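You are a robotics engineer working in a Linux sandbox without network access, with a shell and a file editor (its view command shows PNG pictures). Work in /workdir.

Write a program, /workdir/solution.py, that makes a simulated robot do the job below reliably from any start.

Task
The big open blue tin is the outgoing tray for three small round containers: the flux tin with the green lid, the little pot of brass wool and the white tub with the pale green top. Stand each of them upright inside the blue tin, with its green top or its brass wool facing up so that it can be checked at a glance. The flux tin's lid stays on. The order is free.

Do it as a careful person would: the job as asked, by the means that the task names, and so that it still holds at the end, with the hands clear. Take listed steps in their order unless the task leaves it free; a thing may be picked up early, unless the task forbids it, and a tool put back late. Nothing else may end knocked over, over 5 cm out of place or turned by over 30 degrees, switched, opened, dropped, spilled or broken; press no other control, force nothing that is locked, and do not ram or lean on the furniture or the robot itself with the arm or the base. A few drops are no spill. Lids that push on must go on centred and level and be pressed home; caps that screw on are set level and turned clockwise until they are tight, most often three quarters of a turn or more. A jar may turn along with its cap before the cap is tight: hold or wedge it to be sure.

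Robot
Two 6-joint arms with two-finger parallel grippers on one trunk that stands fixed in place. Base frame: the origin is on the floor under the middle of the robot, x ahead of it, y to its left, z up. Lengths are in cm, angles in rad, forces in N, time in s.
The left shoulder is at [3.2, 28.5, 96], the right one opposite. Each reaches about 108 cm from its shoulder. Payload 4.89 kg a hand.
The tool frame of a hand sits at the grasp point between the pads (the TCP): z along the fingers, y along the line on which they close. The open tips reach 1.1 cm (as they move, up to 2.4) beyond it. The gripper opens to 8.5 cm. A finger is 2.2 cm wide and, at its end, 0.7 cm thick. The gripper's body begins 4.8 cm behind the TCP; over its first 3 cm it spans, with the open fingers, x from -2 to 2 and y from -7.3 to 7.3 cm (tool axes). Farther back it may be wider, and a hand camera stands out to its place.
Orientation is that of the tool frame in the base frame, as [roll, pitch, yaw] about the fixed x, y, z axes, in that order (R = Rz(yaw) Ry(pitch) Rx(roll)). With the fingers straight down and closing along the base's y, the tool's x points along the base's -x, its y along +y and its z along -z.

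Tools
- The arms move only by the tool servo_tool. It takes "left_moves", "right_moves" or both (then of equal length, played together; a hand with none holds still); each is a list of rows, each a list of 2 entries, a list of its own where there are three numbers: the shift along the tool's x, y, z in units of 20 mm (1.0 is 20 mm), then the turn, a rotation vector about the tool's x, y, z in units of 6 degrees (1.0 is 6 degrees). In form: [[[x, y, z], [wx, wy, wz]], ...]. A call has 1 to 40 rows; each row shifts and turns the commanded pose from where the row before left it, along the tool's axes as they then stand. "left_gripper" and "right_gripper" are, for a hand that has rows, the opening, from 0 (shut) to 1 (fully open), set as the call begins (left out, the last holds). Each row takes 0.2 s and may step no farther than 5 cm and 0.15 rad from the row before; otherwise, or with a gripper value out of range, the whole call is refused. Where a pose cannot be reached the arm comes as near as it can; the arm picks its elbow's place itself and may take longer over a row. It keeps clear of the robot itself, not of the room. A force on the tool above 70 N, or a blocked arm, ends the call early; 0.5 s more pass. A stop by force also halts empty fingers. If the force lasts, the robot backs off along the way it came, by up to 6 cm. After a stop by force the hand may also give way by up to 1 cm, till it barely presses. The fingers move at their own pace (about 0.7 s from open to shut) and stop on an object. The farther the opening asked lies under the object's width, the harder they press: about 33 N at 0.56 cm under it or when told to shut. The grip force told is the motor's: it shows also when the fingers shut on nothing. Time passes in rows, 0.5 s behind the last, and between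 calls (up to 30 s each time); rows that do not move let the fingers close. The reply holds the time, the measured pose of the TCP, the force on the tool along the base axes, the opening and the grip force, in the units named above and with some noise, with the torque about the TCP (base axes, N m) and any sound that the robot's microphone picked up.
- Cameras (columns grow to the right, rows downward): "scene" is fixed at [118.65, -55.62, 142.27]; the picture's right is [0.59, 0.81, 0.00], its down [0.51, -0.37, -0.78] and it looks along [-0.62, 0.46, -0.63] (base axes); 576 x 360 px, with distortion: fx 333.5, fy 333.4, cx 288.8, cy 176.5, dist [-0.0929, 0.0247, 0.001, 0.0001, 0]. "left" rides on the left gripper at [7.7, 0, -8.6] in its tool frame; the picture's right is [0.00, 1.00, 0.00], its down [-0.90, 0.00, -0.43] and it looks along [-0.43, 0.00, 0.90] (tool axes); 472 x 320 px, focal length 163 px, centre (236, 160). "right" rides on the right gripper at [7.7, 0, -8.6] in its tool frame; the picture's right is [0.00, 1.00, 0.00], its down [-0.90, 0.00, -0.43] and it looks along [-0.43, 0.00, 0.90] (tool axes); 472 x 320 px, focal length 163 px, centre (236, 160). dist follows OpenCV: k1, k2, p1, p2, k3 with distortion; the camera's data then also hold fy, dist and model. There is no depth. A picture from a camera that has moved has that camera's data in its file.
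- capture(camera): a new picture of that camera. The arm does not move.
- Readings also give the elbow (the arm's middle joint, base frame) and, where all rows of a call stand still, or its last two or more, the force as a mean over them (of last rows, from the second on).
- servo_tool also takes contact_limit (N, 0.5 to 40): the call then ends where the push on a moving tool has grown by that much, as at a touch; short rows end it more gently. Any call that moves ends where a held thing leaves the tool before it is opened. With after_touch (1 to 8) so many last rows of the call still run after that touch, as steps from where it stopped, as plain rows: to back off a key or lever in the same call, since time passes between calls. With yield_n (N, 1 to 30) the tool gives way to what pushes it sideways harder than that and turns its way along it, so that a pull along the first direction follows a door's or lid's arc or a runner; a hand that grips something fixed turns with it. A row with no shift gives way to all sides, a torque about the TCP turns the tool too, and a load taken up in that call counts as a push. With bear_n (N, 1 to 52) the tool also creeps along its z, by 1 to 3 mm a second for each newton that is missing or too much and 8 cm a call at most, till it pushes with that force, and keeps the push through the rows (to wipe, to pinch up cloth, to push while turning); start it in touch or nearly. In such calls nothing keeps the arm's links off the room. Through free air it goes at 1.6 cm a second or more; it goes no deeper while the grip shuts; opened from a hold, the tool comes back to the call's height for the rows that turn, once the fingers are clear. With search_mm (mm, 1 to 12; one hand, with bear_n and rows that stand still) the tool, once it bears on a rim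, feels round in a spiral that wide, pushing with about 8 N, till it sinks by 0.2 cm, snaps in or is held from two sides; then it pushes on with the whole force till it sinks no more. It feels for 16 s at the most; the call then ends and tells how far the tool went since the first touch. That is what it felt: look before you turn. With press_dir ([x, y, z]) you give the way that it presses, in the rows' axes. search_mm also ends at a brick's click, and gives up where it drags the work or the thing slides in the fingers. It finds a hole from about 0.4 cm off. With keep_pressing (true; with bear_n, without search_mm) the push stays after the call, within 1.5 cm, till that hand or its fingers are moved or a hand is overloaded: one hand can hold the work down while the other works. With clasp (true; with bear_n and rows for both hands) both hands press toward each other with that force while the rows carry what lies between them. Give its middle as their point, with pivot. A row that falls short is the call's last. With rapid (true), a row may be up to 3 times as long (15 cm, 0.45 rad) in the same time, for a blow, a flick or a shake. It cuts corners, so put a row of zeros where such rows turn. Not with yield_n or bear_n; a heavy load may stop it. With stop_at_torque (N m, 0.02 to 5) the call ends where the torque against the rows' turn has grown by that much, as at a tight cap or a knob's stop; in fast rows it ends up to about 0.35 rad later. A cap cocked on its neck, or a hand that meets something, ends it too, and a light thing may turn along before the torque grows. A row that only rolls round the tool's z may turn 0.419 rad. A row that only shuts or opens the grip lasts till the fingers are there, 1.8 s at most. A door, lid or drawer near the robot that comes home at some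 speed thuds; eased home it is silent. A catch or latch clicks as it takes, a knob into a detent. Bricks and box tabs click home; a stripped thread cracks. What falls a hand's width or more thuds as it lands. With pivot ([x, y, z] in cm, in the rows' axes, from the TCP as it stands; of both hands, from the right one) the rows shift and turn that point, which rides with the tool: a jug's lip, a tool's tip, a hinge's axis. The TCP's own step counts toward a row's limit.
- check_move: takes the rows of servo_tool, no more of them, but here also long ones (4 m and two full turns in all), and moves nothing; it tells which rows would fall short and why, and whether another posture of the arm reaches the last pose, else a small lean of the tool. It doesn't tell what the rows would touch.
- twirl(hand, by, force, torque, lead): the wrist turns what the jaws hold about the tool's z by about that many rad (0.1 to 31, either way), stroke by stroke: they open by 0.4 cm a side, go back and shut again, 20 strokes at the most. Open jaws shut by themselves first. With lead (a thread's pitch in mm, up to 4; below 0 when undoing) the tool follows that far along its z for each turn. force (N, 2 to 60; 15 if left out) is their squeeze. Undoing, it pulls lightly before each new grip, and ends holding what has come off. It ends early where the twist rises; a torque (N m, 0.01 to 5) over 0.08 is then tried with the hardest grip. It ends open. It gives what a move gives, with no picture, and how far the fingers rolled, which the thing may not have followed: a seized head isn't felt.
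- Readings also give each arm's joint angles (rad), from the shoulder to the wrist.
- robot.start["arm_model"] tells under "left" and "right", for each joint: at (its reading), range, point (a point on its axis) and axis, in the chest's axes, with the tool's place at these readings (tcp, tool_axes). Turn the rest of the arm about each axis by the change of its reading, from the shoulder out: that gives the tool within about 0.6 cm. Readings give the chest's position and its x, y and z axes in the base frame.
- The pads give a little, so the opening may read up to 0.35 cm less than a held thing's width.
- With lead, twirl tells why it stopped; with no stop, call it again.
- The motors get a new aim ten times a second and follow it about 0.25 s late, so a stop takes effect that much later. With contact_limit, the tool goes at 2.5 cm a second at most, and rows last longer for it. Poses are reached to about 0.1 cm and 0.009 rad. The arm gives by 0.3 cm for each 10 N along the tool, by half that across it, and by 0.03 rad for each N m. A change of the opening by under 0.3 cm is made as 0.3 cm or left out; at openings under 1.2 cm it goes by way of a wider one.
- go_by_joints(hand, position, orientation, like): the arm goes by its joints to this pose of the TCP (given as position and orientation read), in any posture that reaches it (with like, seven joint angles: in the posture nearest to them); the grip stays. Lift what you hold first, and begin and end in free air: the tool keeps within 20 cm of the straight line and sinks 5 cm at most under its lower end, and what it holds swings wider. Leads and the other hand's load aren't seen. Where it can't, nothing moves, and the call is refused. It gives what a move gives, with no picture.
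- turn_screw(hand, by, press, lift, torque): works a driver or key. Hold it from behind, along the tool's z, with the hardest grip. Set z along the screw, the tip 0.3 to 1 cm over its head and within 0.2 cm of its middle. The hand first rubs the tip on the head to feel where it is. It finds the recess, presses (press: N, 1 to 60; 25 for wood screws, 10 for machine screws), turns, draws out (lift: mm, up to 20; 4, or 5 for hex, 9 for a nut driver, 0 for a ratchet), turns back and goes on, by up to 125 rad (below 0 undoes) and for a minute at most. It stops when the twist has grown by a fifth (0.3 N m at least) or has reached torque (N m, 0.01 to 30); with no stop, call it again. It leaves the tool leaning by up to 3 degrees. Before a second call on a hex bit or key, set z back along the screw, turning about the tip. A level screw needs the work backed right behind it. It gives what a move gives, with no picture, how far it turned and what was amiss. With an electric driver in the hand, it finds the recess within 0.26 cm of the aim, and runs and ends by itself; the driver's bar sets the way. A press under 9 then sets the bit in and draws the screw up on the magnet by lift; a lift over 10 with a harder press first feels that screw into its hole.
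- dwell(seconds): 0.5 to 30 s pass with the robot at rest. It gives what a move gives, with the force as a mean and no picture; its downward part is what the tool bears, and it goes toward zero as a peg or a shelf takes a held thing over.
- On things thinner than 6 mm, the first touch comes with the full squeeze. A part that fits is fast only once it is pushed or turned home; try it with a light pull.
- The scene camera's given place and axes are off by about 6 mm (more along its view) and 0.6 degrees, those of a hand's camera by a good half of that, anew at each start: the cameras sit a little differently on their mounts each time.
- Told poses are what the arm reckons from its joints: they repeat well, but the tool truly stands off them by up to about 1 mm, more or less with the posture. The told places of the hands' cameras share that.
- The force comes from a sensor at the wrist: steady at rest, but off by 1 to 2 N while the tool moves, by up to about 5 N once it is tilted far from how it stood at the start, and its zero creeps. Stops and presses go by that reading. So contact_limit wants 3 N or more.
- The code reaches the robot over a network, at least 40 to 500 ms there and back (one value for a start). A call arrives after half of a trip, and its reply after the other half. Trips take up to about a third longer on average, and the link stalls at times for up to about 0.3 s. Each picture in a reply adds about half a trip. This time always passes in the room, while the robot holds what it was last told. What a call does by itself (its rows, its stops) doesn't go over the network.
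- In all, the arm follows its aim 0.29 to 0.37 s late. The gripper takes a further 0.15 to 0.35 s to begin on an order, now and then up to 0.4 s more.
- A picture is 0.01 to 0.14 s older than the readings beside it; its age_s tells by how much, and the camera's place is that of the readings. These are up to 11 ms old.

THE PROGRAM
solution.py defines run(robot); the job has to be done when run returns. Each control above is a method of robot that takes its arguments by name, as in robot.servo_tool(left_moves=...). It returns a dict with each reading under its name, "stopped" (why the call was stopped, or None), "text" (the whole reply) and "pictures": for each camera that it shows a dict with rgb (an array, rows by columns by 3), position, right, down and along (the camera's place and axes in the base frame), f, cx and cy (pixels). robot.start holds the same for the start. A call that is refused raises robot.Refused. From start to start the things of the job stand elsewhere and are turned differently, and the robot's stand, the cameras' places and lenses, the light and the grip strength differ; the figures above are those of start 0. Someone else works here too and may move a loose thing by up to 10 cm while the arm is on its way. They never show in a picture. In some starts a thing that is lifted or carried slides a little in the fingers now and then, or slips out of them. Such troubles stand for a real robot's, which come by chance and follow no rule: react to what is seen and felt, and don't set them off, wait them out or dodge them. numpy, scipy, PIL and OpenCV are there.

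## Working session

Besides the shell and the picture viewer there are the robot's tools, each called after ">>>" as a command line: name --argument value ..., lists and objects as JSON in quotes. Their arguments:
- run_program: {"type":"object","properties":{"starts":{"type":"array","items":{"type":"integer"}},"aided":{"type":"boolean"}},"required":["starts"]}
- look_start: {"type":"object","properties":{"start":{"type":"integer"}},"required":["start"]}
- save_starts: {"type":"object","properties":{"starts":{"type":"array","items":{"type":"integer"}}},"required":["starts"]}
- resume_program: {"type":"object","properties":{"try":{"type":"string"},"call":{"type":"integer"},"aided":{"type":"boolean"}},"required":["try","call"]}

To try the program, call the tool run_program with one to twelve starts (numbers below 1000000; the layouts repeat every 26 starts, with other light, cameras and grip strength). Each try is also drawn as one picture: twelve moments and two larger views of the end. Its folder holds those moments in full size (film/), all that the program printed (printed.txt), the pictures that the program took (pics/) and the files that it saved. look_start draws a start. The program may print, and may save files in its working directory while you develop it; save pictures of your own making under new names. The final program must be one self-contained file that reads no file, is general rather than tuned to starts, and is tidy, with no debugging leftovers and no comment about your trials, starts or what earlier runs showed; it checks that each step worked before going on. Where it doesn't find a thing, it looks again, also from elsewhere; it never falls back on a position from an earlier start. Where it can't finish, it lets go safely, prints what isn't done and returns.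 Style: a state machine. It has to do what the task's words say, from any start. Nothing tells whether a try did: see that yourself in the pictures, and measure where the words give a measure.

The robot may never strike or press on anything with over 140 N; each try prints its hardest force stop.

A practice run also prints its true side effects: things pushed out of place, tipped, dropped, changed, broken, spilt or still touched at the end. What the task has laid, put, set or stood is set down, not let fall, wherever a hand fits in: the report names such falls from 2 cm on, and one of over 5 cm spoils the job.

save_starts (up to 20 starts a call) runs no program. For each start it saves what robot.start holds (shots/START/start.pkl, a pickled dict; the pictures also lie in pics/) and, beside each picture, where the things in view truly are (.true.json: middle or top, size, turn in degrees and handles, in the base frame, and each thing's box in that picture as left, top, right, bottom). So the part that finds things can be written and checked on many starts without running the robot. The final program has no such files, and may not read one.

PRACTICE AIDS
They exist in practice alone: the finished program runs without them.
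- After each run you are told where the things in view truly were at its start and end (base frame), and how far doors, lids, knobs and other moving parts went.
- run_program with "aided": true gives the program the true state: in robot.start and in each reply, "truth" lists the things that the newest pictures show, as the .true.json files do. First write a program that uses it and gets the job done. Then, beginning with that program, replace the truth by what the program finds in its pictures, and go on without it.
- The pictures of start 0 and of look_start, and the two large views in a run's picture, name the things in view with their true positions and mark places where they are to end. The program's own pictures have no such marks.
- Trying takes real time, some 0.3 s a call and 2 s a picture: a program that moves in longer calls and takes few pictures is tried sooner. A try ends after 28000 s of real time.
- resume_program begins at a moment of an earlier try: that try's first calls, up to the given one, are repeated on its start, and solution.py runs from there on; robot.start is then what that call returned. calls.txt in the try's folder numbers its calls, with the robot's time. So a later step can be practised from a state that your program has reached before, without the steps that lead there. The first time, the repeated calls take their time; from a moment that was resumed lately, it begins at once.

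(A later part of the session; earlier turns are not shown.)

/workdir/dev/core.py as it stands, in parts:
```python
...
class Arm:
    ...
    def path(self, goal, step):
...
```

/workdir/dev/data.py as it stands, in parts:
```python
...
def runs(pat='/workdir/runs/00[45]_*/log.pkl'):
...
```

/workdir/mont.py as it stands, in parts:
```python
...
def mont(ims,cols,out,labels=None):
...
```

```bash
cd /workdir && ls -la . dev runs && cat dev/core.py
```

```text
.:
total 56
drwxr-xr-x  8 agent agent  4096 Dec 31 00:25 .
drwxr-xr-x 22 root  root   4096 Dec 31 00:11 ..
drwxr-xr-x  2 agent agent  4096 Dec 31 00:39 dev
-rw-r--r--  1 agent agent   416 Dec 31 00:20 mont.py
drwxr-xr-x  2 agent agent  4096 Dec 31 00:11 pics
drwxr-xr-x 15 agent agent  4096 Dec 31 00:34 runs
drwxr-xr-x 42 agent agent  4096 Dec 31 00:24 shots
-rw-r--r--  1 agent agent 15710 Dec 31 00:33 solution.py
drwxr-xr-x  3 agent agent  4096 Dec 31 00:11 start0
-rw-r--r--  1 agent agent   779 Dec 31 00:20 tab.py
drwxr-xr-x  2 agent agent  4096 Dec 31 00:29 v

dev:
total 52
drwxr-xr-x 2 agent agent  4096 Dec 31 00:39 .
drwxr-xr-x 8 agent agent  4096 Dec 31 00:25 ..
-rw-r--r-- 1 agent agent  2900 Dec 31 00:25 base.py
-rw-r--r-- 1 agent agent   668 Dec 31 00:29 cam.py
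-rw-r--r-- 1 agent agent 11412 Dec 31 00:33 core.py
-rw-r--r-- 1 agent agent  1357 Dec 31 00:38 data.py
-rw-r--r-- 1 agent agent  1176 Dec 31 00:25 e1.py
-rw-r--r-- 1 agent agent  4298 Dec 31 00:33 e2.py
-rw-r--r-- 1 agent agent  6906 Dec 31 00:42 vis.py

runs:
total 60
drwxr-xr-x 15 agent agent 4096 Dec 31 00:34 .
drwxr-xr-x  8 agent agent 4096 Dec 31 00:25 ..
drwxr-xr-x  4 agent agent 4096 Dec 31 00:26 003_start0
drwxr-xr-x  4 agent agent 4096 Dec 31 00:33 004_start0
drwxr-xr-x  4 agent agent 4096 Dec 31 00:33 004_start11
drwxr-xr-x  4 agent agent 4096 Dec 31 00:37 005_start1
drwxr-xr-x  4 agent agent 4096 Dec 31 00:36 005_start15
drwxr-xr-x  4 agent agent 4096 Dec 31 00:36 005_start17
drwxr-xr-x  4 agent agent 4096 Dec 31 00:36 005_start2
drwxr-xr-x  4 agent agent 4096 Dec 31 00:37 005_start21
drwxr-xr-x  4 agent agent 4096 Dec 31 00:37 005_start22
drwxr-xr-x  4 agent agent 4096 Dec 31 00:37 005_start24
drwxr-xr-x  4 agent agent 4096 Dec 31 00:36 005_start4
drwxr-xr-x  4 agent agent 4096 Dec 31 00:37 005_start7
drwxr-xr-x  4 agent agent 4096 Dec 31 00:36 005_start9
import itertools
from typing import NamedTuple

import cv2
import numpy as np
from scipy.spatial.transform import Rotation


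class Thing(NamedTuple):
    name: str
    radius: float
    height: float


TRAY = Thing("blue tin", 9.8, 8.5)
TUB = Thing("white tub", 4.0, 2.5)
FLUX = Thing("flux tin", 2.9, 2.0)
POT = Thing("pot of brass wool", 3.1, 2.4)
CONTAINERS = (TUB, FLUX, POT)

BENCH = 76.0
TRAY_INSIDE = 9.55
TRAY_FLOOR = BENCH + 0.4
RIM = BENCH + TRAY.height
FULL_OPENING = 8.5
TRAVEL_HEIGHT = RIM + 6.0
UP = np.array([0.0, 0.0, 1.0])


def direction(angle):
    return np.stack([np.cos(angle), np.sin(angle), np.zeros_like(angle)], -1)


def wrap(angle):
    return (angle + np.pi) % (2 * np.pi) - np.pi


def distance(a, b):
    return np.linalg.norm(np.asarray(a)[..., :2] - np.asarray(b)[..., :2], axis=-1)


class Pose(NamedTuple):
    xyz: np.ndarray
    heading: np.ndarray
    lean: np.ndarray

    def axes(self):
        heading, lean = np.broadcast_arrays(self.heading, self.lean)
        ahead = direction(heading)
        cos, sin = np.cos(lean)[..., None], np.sin(lean)[..., None]
        x, z = ahead * cos + UP * sin, ahead * sin - UP * cos
        return np.stack([x, np.cross(z, x), z], -1)

    def shifted(self, ahead=0.0, up=0.0):
        return self._replace(xyz=self.xyz + direction(self.heading) * np.asarray(ahead)[..., None] + UP * up)

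    def at_height(self, z):
        return self._replace(xyz=self.xyz * (1, 1, 0) + UP * z)

    def pick(self, index):
        return Pose(*(part[index] for part in self))


def tip_reach(opening):
    return np.sqrt(5.75 ** 2 - (3.7 - (FULL_OPENING - opening) / 2) ** 2) - 3.3


def hand_points(opening):
    def box(x, y, z):
        return list(itertools.product(*(np.linspace(a, b, int(np.ceil((b - a) / 1.5)) + 1) for a, b in (x, y, z))))
    pad, knuckle = opening / 2, 7.3 - (FULL_OPENING - opening) / 4
    half = (box((-1.1, 1.1), (pad, pad + 0.8), (-1.0, tip_reach(opening)))
            + box((-1.4, 1.4), (pad, pad + 1.5), (-3.0, -1.5))
            + box((-1.5, 1.5), (knuckle - 1.0, knuckle), (-9.5, -3.8))
            + box((-2.0, 2.0), (0.0, knuckle - 1.3), (-8.0, -4.8))
            + box((-5.9, -3.5), (0.0, 2.2), (-13.0, -8.8))
            + box((6.3, 10.0), (0.0, 1.8), (-11.0, -8.0)))
    half += [(4 * np.cos(a), 4 * np.sin(a), z) for a in np.linspace(0, np.pi, 7) for z in np.arange(-8.0, -22, -2.0)]
    return np.vstack([half, np.multiply(half, (1, -1, 1))])


def gap_to_cylinder(points, centre, radius, top, hollow=False):
    aside = (distance(points, centre) - radius) * (-1 if hollow else 1)
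    above = points[..., 2] - top
    gap = np.hypot(np.maximum(aside, 0), np.maximum(above, 0)) + np.minimum(np.maximum(aside, above), 0)
    return gap.min(-1)


class Arm:
    def __init__(self, robot, side):
        self.robot, self.side, self.reading = robot, side, robot.start
        model = robot.start["arm_model"][side]
        chest = np.array(robot.start["chest position"])
        point, axis, tcp = np.array(model["point"]) + chest, np.array(model["axis"]), np.array(model["tcp"]) + chest
        across = axis[1]
        self.shoulder = np.append(point[0, :2], point[1, 2])
        self.span = sum(np.linalg.norm(np.cross(point[b] - point[a], across)) for a, b in ((1, 3), (3, 4)))
        self.wrist_link = abs((point[6] - point[5]) @ axis[5])
        self.hand_link = abs((tcp - point[5]) @ axis[6])
        self.offset = (point[6] - point[0]) @ across
        self.roll_limit = model["range"][6][1]

    def read(self, name):
        return self.reading[f"{self.side}_{name}"]

    def frame(self):
        return np.array(self.read("position")), Rotation.from_euler("xyz", self.read("orientation")).as_matrix()

    def pose(self):
        xyz, axes = self.frame()
        return Pose(xyz, np.arctan2(axes[0, 1], -axes[1, 1]), np.arctan2(axes[2, 0], -axes[2, 2]))

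    def posture(self, pose):
        axes = pose.axes()
        wrist = pose.xyz - self.hand_link * axes[..., 2] - self.shoulder
        azimuth = np.arctan2(wrist[..., 1], wrist[..., 0]) - np.arcsin(self.offset / distance(wrist, (0, 0)))
        across = direction(azimuth + np.pi / 2)
        link = np.cross(axes[..., 2], across)
        link /= np.linalg.norm(link, axis=-1, keepdims=True)
        slack = self.span - np.linalg.norm(wrist - self.offset * across - self.wrist_link * link, axis=-1)
        roll = np.arccos(np.clip(-(link * axes[..., 0]).sum(-1), -1, 1))
        return slack, self.roll_limit - roll, azimuth + (pose.heading - azimuth) % (2 * np.pi)

    def reaches(self, pose, slack=0.5):
        spare_length, spare_roll, _ = self.posture(pose)
        return (spare_length > slack) & (spare_roll > 0.06 * slack)

    def servo(self, rows, opening=None, **options):
        if opening is not None:
            options[f"{self.side}_gripper"] = float(np.clip(opening / FULL_OPENING, 0, 1))
        self.reading = self.robot.servo_tool(**{f"{self.side}_moves": rows}, **options)
        return self.reading["stopped"]

    def grip(self, opening):
        self.servo([[[0, 0, 0], [0, 0, 0]]] * 2, opening)

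    def path(self, goal, step):
        start = self.pose()
        first, last = self.posture(start)[2], self.posture(goal)[2]
        count = int(max(np.linalg.norm(goal.xyz - start.xyz) / step,
                        np.hypot(last - first, goal.lean - start.lean) / 0.13)) + 1
        share = np.arange(1, count + 1) / count
        way = Pose(start.xyz + share[:, None] * (goal.xyz - start.xyz), first + share * (last - first),
                   start.lean + share * (goal.lean - start.lean))
        wanted = min(0.3, self.posture(start)[0], self.posture(goal)[0])
        for _ in range(4):
            inward = (self.shoulder - way.xyz) * (1, 1, 0) / distance(way.xyz, self.shoulder)[:, None]
            way.xyz[:-1] += (inward * np.maximum(wanted - self.posture(way)[0], 0)[:, None])[:-1]
        return way

    def move(self, goal, step=3.0, opening=None, **options):
        way = self.path(goal, step)
        xyz, axes = self.frame()
        rows = []
        for next_xyz, next_axes in zip(way.xyz, way.axes()):
            turn = Rotation.from_matrix(axes.T @ next_axes).as_rotvec(degrees=True)
            rows.append([(axes.T @ (next_xyz - xyz) / 2).tolist(), (turn / 6).tolist()])
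            xyz, axes = next_xyz, next_axes
        for first in range(0, len(rows), 40):
            if self.servo(rows[first:first + 40], opening, **options):
                break
        now = self.pose()
        print(f"  {self.side} t={self.reading['time']} goal {goal.xyz.round(2)} h{np.degrees(goal.heading):.0f} l{np.degrees(goal.lean):.0f} err {(now.xyz-goal.xyz).round(2)} {np.degrees(wrap(now.heading-goal.heading)):.1f} {np.degrees(now.lean-goal.lean):.1f} F {self.read('force')} w {self.read('width')} gf {self.read('gripper_force')} slack {self.posture(goal)[0]:.1f} q4 {self.read('joint angles')[3]} q7 {self.read('joint angles')[6]} stop {self.reading['stopped']}", [l for l in self.reading['text'].split('\n') if 'sound' in l or 'hear' in l])
        return not self.reading["stopped"] and np.linalg.norm(now.xyz - goal.xyz) < 0.6


SLIDE = 4.0
HEADINGS = np.radians(np.arange(0, 360, 5.0))
LEANS = np.radians([10, 15, 20, 25, 30, 35, 40, 45, 50])
BEST_LEAN = np.radians(25)


def holding_pose(thing, xy, heading, lean, floor):
    heading, lean = np.broadcast_arrays(heading, lean)
    height = 0.3 + tip_reach(2 * thing.radius - 0.3) * np.cos(lean) + 1.1 * np.sin(lean)
    back = (height - thing.height + 0.7) * np.tan(lean)
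    xyz = np.pad(xy, [(0, 0)] * (np.ndim(xy) - 1) + [(0, 1)]) + UP * (floor + height)[..., None]
    return Pose(xyz, heading, lean).shifted(ahead=-back)


def hand_gap(pose, opening, places, without, in_tray):
    points = pose.xyz[..., None, :] + hand_points(opening) @ np.swapaxes(pose.axes(), -1, -2)
    gap = gap_to_cylinder(points, places[TRAY], TRAY_INSIDE if in_tray else TRAY.radius, RIM, hollow=in_tray)
    for other in CONTAINERS:
        if other != without and other in places:
            gap = np.minimum(gap, gap_to_cylinder(points, places[other], other.radius, TRAY_FLOOR + other.height))
    return gap


def plan_grasp(arms, thing, places):
    heading, lean = (grid.ravel() for grid in np.meshgrid(HEADINGS, LEANS))
    grasp = holding_pose(thing, places[thing], heading, lean, BENCH)
    ready = grasp.shifted(ahead=-SLIDE)
    gap = np.minimum(*(hand_gap(pose, FULL_OPENING, places, thing, False) for pose in (grasp, ready)))
    best = None
    for arm in arms:
        able = arm.reaches(grasp) & arm.reaches(ready) & arm.reaches(grasp.at_height(TRAVEL_HEIGHT), 0.1) & (gap > 0.5)
        slack, _, twist = arm.posture(grasp)
        score = (np.minimum(gap, 2.5) - 3 * abs(lean - BEST_LEAN) + 0.2 * np.minimum(slack, 2)
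                 - 0.15 * abs(twist - arm.posture(arm.pose())[2]) - 0.03 * distance(places[thing], arm.shoulder))
        index = np.argmax(np.where(able, score, -np.inf))
        if able[index] and (best is None or score[index] > best[0]):
            best = score[index], arm, grasp.pick(index), gap[index]
    return best and best[1:]


def release_opening(thing):
    return min(2 * thing.radius + 0.9, FULL_OPENING)


def plan_seat(arms, arm, thing, lean, places, placed):
    centre = places[TRAY]
    bearing, wall_gap, skew = (grid.ravel() for grid in np.meshgrid(
        HEADINGS, np.arange(0.8, 3.1, 0.3), np.radians([-15, 0, 15])))
    spot = centre + (direction(bearing) * (TRAY_INSIDE - thing.radius - wall_gap)[:, None])[:, :2]
    seat = holding_pose(thing, spot, bearing + skew, lean, TRAY_FLOOR)
    gap = np.minimum(wall_gap, hand_gap(seat, release_opening(thing), {k: places[k] for k in [TRAY, *placed]}, thing, True))
    for other in placed:
        gap = np.minimum(gap, distance(spot, places[other]) - thing.radius - other.radius)
    able = arm.reaches(seat, 1.0) & arm.reaches(seat.at_height(TRAVEL_HEIGHT), 1.0)

    later = []
    for other in CONTAINERS:
        if other != thing and other not in placed:
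            ring = centre + direction(HEADINGS[::2])[:, :2] * (TRAY_INSIDE - other.radius - 1.4)
            user = min(arms, key=lambda a: distance(a.shoulder, places[other]))
            usable = user.reaches(holding_pose(other, ring, HEADINGS[::2], BEST_LEAN, TRAY_FLOOR).at_height(TRAVEL_HEIGHT), 2.0)
            room = np.where(usable, distance(spot[:, None], ring) - thing.radius - other.radius, -2.0)
            for third in placed:
                room = np.minimum(room, distance(ring, places[third]) - third.radius - other.radius)
            later.append((other, ring, room))
    room = np.full(len(spot), 2.0)
    if len(later) == 1:
        room = later[0][2].max(1)
    elif len(later) == 2:
        (a, ring_a, room_a), (b, ring_b, room_b) = later
        between = distance(ring_a[:, None], ring_b) - a.radius - b.radius
        room = np.minimum(np.minimum(room_a[:, :, None], room_b[:, None]), between).max((1, 2))
    score = (np.minimum(np.minimum(gap, room), 1.6) + 0.2 * np.minimum(gap, 2.0)
             - 0.03 * abs(arm.posture(seat)[2] - arm.posture(arm.pose())[2]) - 0.1 * abs(skew))
    index = np.argmax(np.where(able, score, -np.inf))
    print('  seat', thing.name, 'bearing', np.degrees(bearing[index]).round(), 'wall', wall_gap[index], 'gap', gap[index].round(2), 'room', room[index].round(2), able[index])
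    return seat.pick(index), spot[index]
```

```bash
cd /workdir && cat dev/vis.py && cat dev/e2.py && cat dev/data.py && cat /tmp/c.py && cat mont.py
```

```text
from scipy.ndimage import gaussian_filter
def ramp(value, low, high):
    return np.clip((value - low) / (high - low), 0, 1)


class Sighting(NamedTuple):
    xy: np.ndarray
    foot: float
    colour: float
    outline: float


class View:
    def __init__(self, picture):
        self.picture = picture
        self.position = np.array(picture["position"], float)
        self.axes = np.array([picture["right"], picture["down"], picture["along"]], float)
        self.logs = np.log(picture["rgb"].astype(np.float32) + 10)

    def project(self, points):
        x, y, depth = np.moveaxis((points - self.position) @ self.axes.T, -1, 0)
        x, y = (np.clip(v / np.maximum(depth, 1e-3), -2, 2) for v in (x, y))
        k1, k2, p1, p2, k3 = self.picture.get("dist", np.zeros(5))
        r2 = x * x + y * y
        gain = 1 + r2 * (k1 + r2 * (k2 + r2 * k3))
        x, y = x * gain + 2 * p1 * x * y + p2 * (r2 + 2 * x * x), y * gain + p1 * (r2 + 2 * y * y) + 2 * p2 * x * y
        f = self.picture["f"]
        return self.picture["cx"] + f * x - 0.5, self.picture["cy"] + self.picture.get("fy", f) * y - 0.5

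    def sample(self, points):
        """Brightness, redness and blueness (all logarithms) at a 2-D array of points; NaN outside the picture."""
        u, v = (c.astype(np.float32) for c in self.project(points))
        red, green, blue = cv2.split(cv2.remap(self.logs, u, v, cv2.INTER_LINEAR, borderValue=(np.nan,) * 3))
        return np.stack([green, red - green, blue - green], -1)

    def pixel_size(self, point):
        return np.linalg.norm(point - self.position) / self.picture["f"]


def colour_match(thing, tones):
    light, red, blue = np.moveaxis(tones, -1, 0)
    green, warm = -(red + blue) / 2, red - blue
    if thing is TUB:
        match = ramp(green, 0.02, 0.10) * ramp(warm, -0.25, -0.08) * ramp(red, 0.08, 0.0) * ramp(light, 4.3, 4.8)
    elif thing is FLUX:
        match = ramp(green, 0.04, 0.14) * ramp(warm, 0.22, 0.05) * ramp(blue, 0.0, -0.1)
    elif thing is POT:
        match = (ramp(blue, -0.2, -0.45) * ramp(blue, -1.25, -1.0) * ramp(red, -0.02, 0.08)
                 * ramp(warm - 2.5 * red, -0.1, 0.1) * ramp(light, 5.3, 5.0))
    else:
        match = ramp(blue, 0.08, 0.25) * ramp(warm, -0.12, -0.3)
    return np.nan_to_num(match)


def ring_kernel(inner, outer, cell):
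    size = int(outer / cell) + 1
    x, y = np.meshgrid(*[np.arange(-size, size + 1) * cell] * 2)
    radius = np.hypot(x, y)
    weight = ramp(radius, inner - cell / 2, inner + cell / 2) * ramp(radius, outer + cell / 2, outer - cell / 2)
    return (weight / weight.sum()).astype(np.float32), np.arctan2(y, x).astype(np.float32)


def correlate(image, kernel):
    return cv2.filter2D(image.astype(np.float32), -1, kernel, borderType=cv2.BORDER_CONSTANT)


def roundness_map(tones, radius, cell):
    smooth = cv2.GaussianBlur(tones * np.float32((1, 2, 2)), (5, 5), 0.8)
    dy, dx = (np.nan_to_num(d) for d in np.gradient(smooth, axis=(0, 1)))
    xx, yy, xy = (dx * dx).sum(-1), (dy * dy).sum(-1), (dx * dy).sum(-1)
    strength = xx + yy + 0.04 ** 2
    ring, angle = ring_kernel(radius - 0.05 - cell, radius - 0.05 + cell, cell)
    return (correlate((xx - yy) / strength, ring * np.cos(2 * angle))
            + correlate(2 * xy / strength, ring * np.sin(2 * angle)))


def plan_grid(centre, half, z, cell):
    steps = np.arange(-int(half / cell), int(half / cell) + 1) * cell
    x, y = np.meshgrid(centre[0] + steps, centre[1] + steps)
    return np.stack([x, y, np.full_like(x, z)], -1)


def fit_circle(view, centre, radius):
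    """Fit a level circle to the edge near a guess: its centre, its radius and the share of it that shows."""
    pixel = view.pixel_size(centre)
    angles = np.arange(240) * 2 * np.pi / 240
    terms = np.column_stack([np.cos(angles), np.sin(angles), np.ones_like(angles)])
    for window in (max(0.1 * radius, 2.5 * pixel), 2.5 * pixel, 2.5 * pixel):
        offsets = np.arange(-window - 2 * pixel, window + 2 * pixel, pixel / 4)
        tones = view.sample(centre + direction(angles)[:, None] * (radius + offsets)[:, None])
        tones = gaussian_filter(tones * (1, 2, 2), (3, 1, 0), mode=("wrap", "nearest", "nearest"))
        edge = np.nan_to_num(np.linalg.norm(np.gradient(tones, axis=1), axis=-1)) * 4
        edge = gaussian_filter(edge, (0, 3))[:, 8:-8]
        peak = edge.argmax(1)
        found = offsets[8:-8][peak]
        clear = (edge.max(1) > 0.03) & (peak > 0) & (peak < edge.shape[1] - 1)
        fit = np.zeros(3)
        for scale in (3.0, 2.0, 1.5, 1.0, 1.0):
            weight = clear / (1 + ((found - terms @ fit) / (scale * pixel)) ** 2) ** 2
            fit = np.linalg.solve((terms.T * weight) @ terms + np.eye(3), (terms.T * weight) @ found)
        centre, radius = centre + (fit[0], fit[1], 0), radius + fit[2]
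    return centre, radius, np.mean(clear & (abs(found - terms @ fit) < max(0.8 * pixel, 0.12)))


def pad_offset(view, xyz, axes, opening):
    """How far along the tool's y the two pads appear from where the camera's given place would show them."""
    shift, along = np.meshgrid(np.arange(-1.0, 1.0, 0.02), np.linspace(-1.2, 0.7, 20))
    offsets = []
    for side in (-1, 1):
        points = np.stack([np.full_like(shift, -1.1), side * (opening / 2 + shift), along], -1)
        light = np.median(view.sample(xyz + points @ axes.T)[..., 0], 0)
        darkening = -gaussian_filter(light, 2, order=1)
        offsets.append(side * shift[0, darkening.argmax()])
        DEBUG.append(darkening.max())
    return offsets


def find(view, thing, near, within, foot=BENCH):
    top = foot + thing.height
    cell = float(np.clip(view.pixel_size(np.append(near, top)), 0.1, 0.3)) if within < 20 else 0.3
    grid = plan_grid(near, within + thing.radius + 2, top, cell)
    tones = view.sample(grid)
    roundness = roundness_map(tones, thing.radius, cell)
    if thing is TRAY:
        wall = colour_match(thing, view.sample(grid - 3.0 * UP))
        colour = correlate(wall, ring_kernel(thing.radius - 0.5, thing.radius + 0.5, cell)[0])
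        colour -= correlate(colour_match(thing, tones), ring_kernel(-1, thing.radius - 1, cell)[0])
    else:
        match = colour_match(thing, cv2.GaussianBlur(tones, (0, 0), 0.15 / cell))
        colour = correlate(match, ring_kernel(-1, thing.radius - 0.5, cell)[0])
        colour -= 0.7 * correlate(match, ring_kernel(thing.radius + 0.3, thing.radius + 1.5, cell)[0])
    score = np.where(distance(grid, near) <= within, roundness * (0.3 + np.maximum(colour, 0)), -1)
    best = np.unravel_index(score.argmax(), score.shape)
    centre, radius, outline = fit_circle(view, grid[best], thing.radius)
    if DEBUG is not None: DEBUG[:] = radius, roundness[best]
    true_centre = view.position + (centre - view.position) * thing.radius / radius
    return Sighting(centre[:2], true_centre[2] - thing.height, float(colour[best]), float(outline))
DEBUG=[0,0]
import pickle,builtins
_T=open('trace.txt','w')
def print(*a):
    builtins.print(*a,file=_T,flush=True)
    if a and str(a[0]) in ('MOVED','no plan','LOST'): builtins.print(*a)
NAMES={'tub of degreasing paste':TUB,'brass wool tip cleaner':POT,'flux tin':FLUX,'flux tin lid':FLUX,'spares tin':TRAY}
def run(robot):
    arms=[Arm(robot,'left'),Arm(robot,'right')]
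    places={}; log=[]
    def note(rep):
        for t in rep['truth']:
            if t['name'] in NAMES:
                k=NAMES[t['name']]; xy=np.array(t['centre'][:2])
                if k in places and distance(places[k],xy)>1 and k!=held[0]: print('MOVED',t['name'],places[k],xy,[(a.reading['time'],a.pose().xyz) for a in arms])
                places[k]=xy
    held=[None]
    def look(cam,tag,arm=None):
        rep=robot.capture(camera=cam); note(rep)
        tr={t['name']:(t['centre'],t['tilt']) for t in rep['truth'] if t['name'] in NAMES}
        log.append(dict(cam=cam,tag=tag,pic=rep['pictures'][cam],truth=tr,held=held[0] and held[0].name,frame=arm and arm.frame(),width=arm and arm.read('width')))
        print(tag,cam,{k[:8]+k[-3:]:v for k,v in tr.items() if tag.split()[0][:4] in k or tag.startswith('end')})
        return tr
    def park(arm):
        s=1 if arm.side=='left' else -1
        p=arm.pose()
        if p.xyz[2]<TRAVEL_HEIGHT-1: arm.move(p.at_height(TRAVEL_HEIGHT))
        arm.move(Pose(np.array([45.,s*32,106]),np.pi,0.),step=4)
    note(robot.start)
    for a in arms: park(a)
    look('scene','start')
    if FLUX not in places:
        arms[1].move(Pose(np.array([80.,-15,98]),np.pi,0.)); look('right','search',arms[1])
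    placed=[]; last=None
    for thing,tag in ((TUB,'tub'),(FLUX,'flux'),(POT,'brass')):
      for attempt in range(4):
        plan=plan_grasp(arms,thing,places)
        if not plan: print('no plan',thing); break
        arm,grasp,gap=plan; print('plan',tag,arm.side,grasp,gap)
        if last and last is not arm: park(last)
        last=arm
        ready=grasp.shifted(ahead=-SLIDE); was=places[thing]
        arm.move(ready.at_height(TRAVEL_HEIGHT),opening=8.5); look(arm.side,tag+' hover',arm)
        if distance(was,places[thing])>1: continue
        ok=arm.move(ready,step=0.5,contact_limit=5); look(arm.side,tag+' ready',arm)
        if not ok or distance(was,places[thing])>1:
            arm.move(arm.pose().at_height(TRAVEL_HEIGHT)); continue
        arm.move(grasp,step=0.5,contact_limit=5)
        arm.grip(2*thing.radius-1.0); print('grip',arm.read('width'),arm.read('gripper_force'),arm.read('force'))
        held[0]=thing
        look(arm.side,tag+' gripped',arm)
        ok=arm.move(grasp.at_height(TRAVEL_HEIGHT),step=1.5); look(arm.side,tag+' lifted',arm)
        if ok:
            seat,spot=plan_seat(arms,arm,thing,grasp.lean,places,placed)
            was=places[TRAY]
            ok=arm.move(seat.at_height(TRAVEL_HEIGHT).shifted(ahead=-11-17*np.tan(grasp.lean-BEST_LEAN))); look(arm.side,tag+' tray',arm)
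        if ok:
            ok=arm.move(seat.at_height(TRAVEL_HEIGHT)); look(arm.side,tag+' over',arm)
        if ok:
            if distance(was,places[TRAY])>0.5:
                seat,spot=plan_seat(arms,arm,thing,grasp.lean,places,placed); arm.move(seat.at_height(TRAVEL_HEIGHT))
            ok=arm.move(seat.shifted(up=1.0),step=0.5,contact_limit=5)
        if ok:
            arm.move(seat.shifted(up=-0.5),step=0.1,contact_limit=4); print('seat z',seat.xyz[2],'got',arm.pose().xyz[2])
            arm.grip(release_opening(thing)); held[0]=None; print('released',arm.read('width'),arm.read('force'))
            arm.move(arm.pose().at_height(TRAVEL_HEIGHT),step=1.0)
            arm.move(arm.pose().at_height(TRAVEL_HEIGHT+3).shifted(ahead=-11-17*np.tan(grasp.lean-BEST_LEAN)),opening=8.5); look(arm.side,tag+' after',arm); placed.append(thing); break
        print('LOST',tag,arm.reading['stopped'],arm.pose().xyz)
        held[0]=None
        arm.move(arm.pose().at_height(TRAVEL_HEIGHT+3),opening=8.5); print('LOST',look(arm.side,'end lost',arm)); look('scene','end lost')
        if distance(places[thing],places[TRAY])<9: placed.append(thing); break
    last.move(Pose(np.append(places[TRAY],95)+(3,0,0),np.pi,0.),opening=8.5); look(last.side,'end',last)
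    park(last); look('scene','end')
    pickle.dump(log,open('log.pkl','wb'))
import pickle,json,glob,os,numpy as np
KEY={'tub of degreasing paste':'tub','brass wool tip cleaner':'pot','flux tin':'flux','flux tin lid':'flux','spares tin':'tray'}
def shots():
    lay={}
    S=sorted(int(x) for x in os.listdir('/workdir/shots'))
    for s in S:
        for t in json.load(open(f'/workdir/shots/{s}/pics/000_scene.true.json'))['things']:
            if t['name'] in KEY: lay.setdefault(s%26,{})[KEY[t['name']]]=np.array(t['centre'][:2])
    lay[18].setdefault('flux',np.array([86.3,-12.7])); lay[23].setdefault('flux',np.array([89.8,-16.2]))
    for s in S:
        d=pickle.load(open(f'/workdir/shots/{s}/start.pkl','rb'))
        for c,p in d['pictures'].items():
            yield dict(run=f's{s}',cam=c,tag='start',pic=p,held=None,width=8.5,true={k:(v,76.0,0) for k,v in lay[s%26].items()})
def runs(pat='/workdir/runs/00[45]_*/log.pkl'):
    for f in sorted(glob.glob(pat)):
        cur={}
        for l in pickle.load(open(f,'rb')):
            for n,(c,tilt) in l['truth'].items():
                half={'tub of degreasing paste':1.25,'brass wool tip cleaner':1.2,'flux tin':0.9,'flux tin lid':1.6,'spares tin':4.25}[n]
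                cur[KEY[n]]=(np.array(c[:2]),c[2]-half,tilt)
            yield dict(run=f.split('/')[-2],cam=l['cam'],tag=l['tag'],pic=l['pic'],held=l['held'],width=l['width'],frame=l['frame'],true=dict(cur))
import sys; sys.path[:0]=['/workdir/dev','/workdir']
from data import *
exec(open('/workdir/dev/core.py').read()+open('/workdir/dev/vis.py').read())
np.set_printoptions(precision=2,suppress=True,linewidth=200)
TH={'tub':TUB,'flux':FLUX,'pot':POT,'tray':TRAY}
S={};C={}
for d in runs():
    if d['cam']=='scene': continue
    w=d['tag'].split(); v=View(d['pic']); own={'tub':'tub','flux':'flux','brass':'pot'}.get(w[0])
    todo=[]
    if own and w[1] in('hover','ready','after','gripped','lifted'): todo.append((own,w[1]))
    if own and w[1] in('tray','after'): todo.append(('tray',w[1]+(' tub' if own=='tub' else '')))
    if d['tag']=='end': todo=[(k,'end') for k in TH]
    for k,tag in todo:
        xy,z,tilt=d['true'][k]
        if tilt>5: continue
        if tag=='ready' and distance(xy,d['frame'][0])>5.2: continue
        s=find(v,TH[k],xy+(1.3,-.7),3 if tag in('gripped','lifted') else 11,z)
        e=np.append(s.xy-xy,0); R=d['frame'][1]; ex=np.cross(R[:,1],-UP)
        row=[e@ex,e@R[:,1],DEBUG[0],s.colour,s.outline,DEBUG[1]]
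        S.setdefault((k,tag),[]).append(row)
        if np.linalg.norm(e)>1: print('BAD',d['run'],d['tag'],k,np.array(row))
        if tag in('ready','hover','tray','tray tub'): C.setdefault((d['run'],d['cam']),[]).append(f"{k[:2]}{tag[0]} {row[0]:.2f},{row[1]:.2f},r{row[2]:.2f}")
for k,v in sorted(S.items()):
    v=np.array(v); print(f'{str(k):24s}',len(v),'sd',v[:,:3].std(0),'mean',v[:,:3].mean(0),'colour',np.percentile(v[:,3],[0,10,50]),'outl',np.percentile(v[:,4],[0,10,50]),'round',np.percentile(v[:,5],[0,10,50]))
for k,v in C.items():
    if k[1]=='right': print(k[0],' | '.join(v[:7]))
import sys,cv2,numpy as np
def mont(ims,cols,out,labels=None):
    h=max(i.shape[0] for i in ims); w=max(i.shape[1] for i in ims)
    rows=(len(ims)+cols-1)//cols
    M=np.zeros((rows*h,cols*w,3),np.uint8)
    for k,i in enumerate(ims):
        r,c=divmod(k,cols); M[r*h:r*h+i.shape[0],c*w:c*w+i.shape[1]]=i
        if labels: cv2.putText(M,str(labels[k]),(c*w+3,r*h+16),0,0.55,(0,255,255),2)
    cv2.imwrite(out,M)
```

View /workdir/start0/pics/000_scene.png

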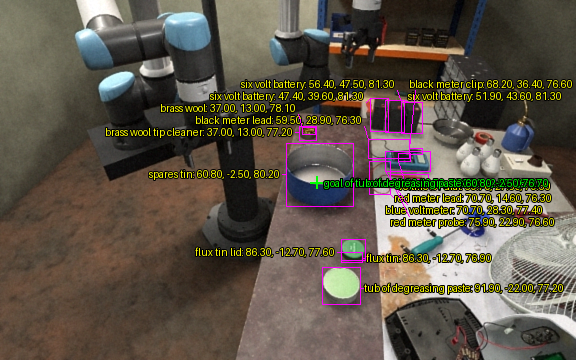

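```bash
cd /workdir && cat > /tmp/m.py <<'E'
import sys; sys.path[:0]=['/workdir/dev','/workdir']
from data import *
from mont import *
ims=[];lab=[]
for d in runs('/workdir/runs/004_start0/log.pkl'):
    if d['cam']!='scene' and d['tag'].split()[-1] in('hover','ready','gripped','tray','after','end'):
        ims.append(d['pic']['rgb'][...,::-1]);lab.append(d['tag'])
mont(ims[:16],4,'v/m1.png',lab[:16])
E
python3 /tmp/m.py; python3 /tmp/c.py | head -40
```

```text
('flux', 'after')        9 sd [0.14 0.18 0.04] mean [-0.09  0.01  2.84] colour [0.8  0.8  0.91] outl [1. 1. 1.] round [0.84 0.86 0.94]
('flux', 'end')          10 sd [0.22 0.33 0.08] mean [0.05 0.06 2.84] colour [0.89 0.9  0.97] outl [0.91 0.99 1.  ] round [0.89 0.91 0.93]
('flux', 'gripped')      15 sd [0.11 0.13 0.07] mean [ 0.13 -0.    2.82] colour [0.91 0.92 0.93] outl [0.89 0.9  0.98] round [0.85 0.87 0.93]
('flux', 'hover')        15 sd [0.12 0.16 0.04] mean [0.03 0.   2.88] colour [1. 1. 1.] outl [1. 1. 1.] round [0.96 0.97 0.97]
('flux', 'lifted')       15 sd [0.12 0.14 0.07] mean [ 0.15 -0.01  2.8 ] colour [0.91 0.93 0.95] outl [0.98 0.99 1.  ] round [0.79 0.83 0.91]
('flux', 'ready')        15 sd [0.14 0.13 0.07] mean [ 0.04 -0.01  2.83] colour [0.96 1.   1.  ] outl [1. 1. 1.] round [0.92 0.96 0.98]
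('pot', 'after')         10 sd [0.29 0.35 0.11] mean [-0.16  0.03  2.85] colour [0.59 0.65 0.76] outl [0.37 0.4  0.47] round [0.46 0.48 0.67]
('pot', 'end')           11 sd [0.31 0.36 0.13] mean [0.22 0.16 2.77] colour [0.55 0.61 0.73] outl [0.44 0.47 0.55] round [0.53 0.63 0.67]
('pot', 'gripped')       15 sd [0.21 0.23 0.1 ] mean [-0.02  0.03  2.93] colour [0.56 0.73 0.77] outl [0.32 0.41 0.57] round [0.41 0.46 0.61]
('pot', 'hover')         16 sd [0.23 0.27 0.18] mean [-0.03  0.07  2.86] colour [0.47 0.6  0.68] outl [0.27 0.43 0.62] round [0.51 0.61 0.8 ]
('pot', 'lifted')        15 sd [0.18 0.27 0.12] mean [-0.01 -0.1   2.95] colour [0.55 0.59 0.78] outl [0.22 0.33 0.51] round [0.42 0.42 0.54]
('pot', 'ready')         15 sd [0.22 0.33 0.11] mean [-0.03  0.09  2.92] colour [0.58 0.68 0.74] outl [0.17 0.31 0.37] round [0.35 0.38 0.67]
('tray', 'after')        20 sd [0.14 0.26 0.17] mean [-0.01  0.02  9.76] colour [-0. -0. -0.] outl [0.46 0.57 0.82] round [0.37 0.38 0.81]
('tray', 'after tub')    12 sd [0.15 0.16 0.15] mean [ 0.01 -0.03  9.79] colour [-0. -0.  0.] outl [0.44 0.6  0.89] round [0.29 0.45 0.77]
('tray', 'end')          12 sd [0.21 0.28 0.2 ] mean [0.02 0.08 9.7 ] colour [-0. -0.  0.] outl [0.6  0.6  0.83] round [0.45 0.53 0.75]
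('tray', 'tray')         27 sd [0.2  0.21 0.16] mean [ 0.1  -0.02  9.78] colour [-0. -0. -0.] outl [0.31 0.36 0.79] round [0.35 0.39 0.58]
('tray', 'tray tub')     10 sd [0.14 0.17 0.16] mean [ 0.02 -0.05  9.79] colour [-0.01 -0.   -0.  ] outl [0.58 0.7  0.79] round [0.4  0.51 0.55]
('tub', 'after')         12 sd [0.14 0.19 0.07] mean [ 0.08 -0.02  3.96] colour [0.86 0.87 0.92] outl [0.61 0.71 0.86] round [0.86 0.89 0.93]
('tub', 'end')           12 sd [0.24 0.3  0.06] mean [0.03 0.16 3.94] colour [0.49 0.53 0.91] outl [0.68 0.72 0.88] round [0.59 0.7  0.91]
('tub', 'gripped')       14 sd [0.15 0.14 0.08] mean [ 0.08 -0.03  3.98] colour [0.77 0.79 0.94] outl [0.69 0.75 0.86] round [0.75 0.83 0.9 ]
('tub', 'hover')         19 sd [0.12 0.18 0.05] mean [ 0.02 -0.01  4.05] colour [0.56 0.71 1.  ] outl [1. 1. 1.] round [0.91 0.94 0.96]
('tub', 'lifted')        14 sd [0.13 0.14 0.08] mean [ 0.09 -0.01  3.97] colour [0.82 0.85 0.94] outl [0.75 0.77 0.93] round [0.78 0.84 0.92]
('tub', 'ready')         17 sd [0.17 0.18 0.12] mean [0.01 0.01 4.  ] colour [0.61 0.73 0.88] outl [0.62 0.84 0.96] round [0.63 0.82 0.94]
004_start0 tuh 0.06,0.13,r4.11 | tur 0.07,0.10,r4.19 | flh 0.10,0.05,r2.94 | flr 0.11,0.05,r2.92
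004_start11 tuh 0.02,0.09,r4.01 | tur -0.18,0.01,r3.90 | flh -0.03,0.09,r2.86 | flr -0.10,0.01,r2.79
005_start1 tuh -0.15,-0.29,r4.01 | tur 0.17,-0.11,r3.80 | tuh -0.09,-0.19,r4.00 | tur -0.17,-0.17,r3.90 | trt -0.20,-0.30,r9.58 | flh -0.20,-0.27,r2.84 | flr -0.22,-0.23,r2.74
005_start15 tuh 0.13,0.18,r3.96 | tur 0.11,0.21,r3.84 | trt 0.06,0.08,r9.57 | flh 0.05,0.11,r2.84 | flr 0.11,0.12,r2.75 | trt 0.14,0.02,r9.61
005_start17 tuh -0.04,-0.15,r4.03 | tur -0.22,-0.08,r3.96 | tuh -0.09,-0.19,r4.02 | tur -0.19,-0.10,r3.95 | trt -0.00,-0.17,r9.78 | flh -0.03,-0.17,r2.89 | flr -0.08,-0.12,r2.82
005_start2 tuh -0.03,-0.02,r4.05 | tur 0.05,-0.11,r4.01 | trt 0.03,-0.06,r9.73 | flh 0.03,-0.02,r2.88 | flr 0.07,-0.11,r2.80 | trt -0.06,-0.00,r9.75
005_start21 tuh 0.25,0.03,r4.11 | tur 0.32,-0.11,r4.05 | tuh 0.26,-0.01,r4.10 | tur 0.32,-0.00,r4.18 | trt 0.23,0.02,r9.97 | flh 0.13,-0.04,r2.93 | flr 0.20,-0.01,r2.90
005_start22 tuh -0.06,-0.08,r4.04 | tuh -0.15,-0.11,r4.03 | tur -0.15,-0.04,r4.00 | tuh -0.14,-0.09,r4.03 | tur -0.17,-0.03,r3.99 | trt -0.25,-0.17,r9.73 | flh -0.23,-0.17,r2.87
005_start24 tuh 0.05,-0.11,r4.07 | tuh -0.00,-0.13,r4.03 | tur -0.02,-0.11,r4.02 | trt 0.01,-0.09,r9.86 | flh 0.02,-0.07,r2.90 | flr 0.07,-0.09,r2.87 | trt 0.22,-0.14,r9.89
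005_start4 tuh 0.13,0.27,r4.13 | tur -0.07,0.44,r4.04 | tuh 0.13,0.33,r4.12 | tur 0.06,0.38,r4.16 | trt 0.20,0.26,r10.10 | flh 0.14,0.32,r2.94 | flr 0.20,0.28,r2.96
005_start7 tuh 0.10,0.28,r4.10 | tur 0.16,0.15,r4.16 | trt 0.01,0.16,r9.88 | flh 0.03,0.23,r2.92 | flr 0.06,0.12,r2.89 | trt 0.10,0.06,r9.94 | trt 0.10,0.03,r9.91
005_start9 tuh 0.08,-0.21,r3.99 | tur 0.01,-0.18,r3.85 | trt 0.11,-0.20,r9.65 | flh 0.07,-0.19,r2.85 | flr 0.07,-0.14,r2.77 | trt -0.02,-0.30,r9.67
```

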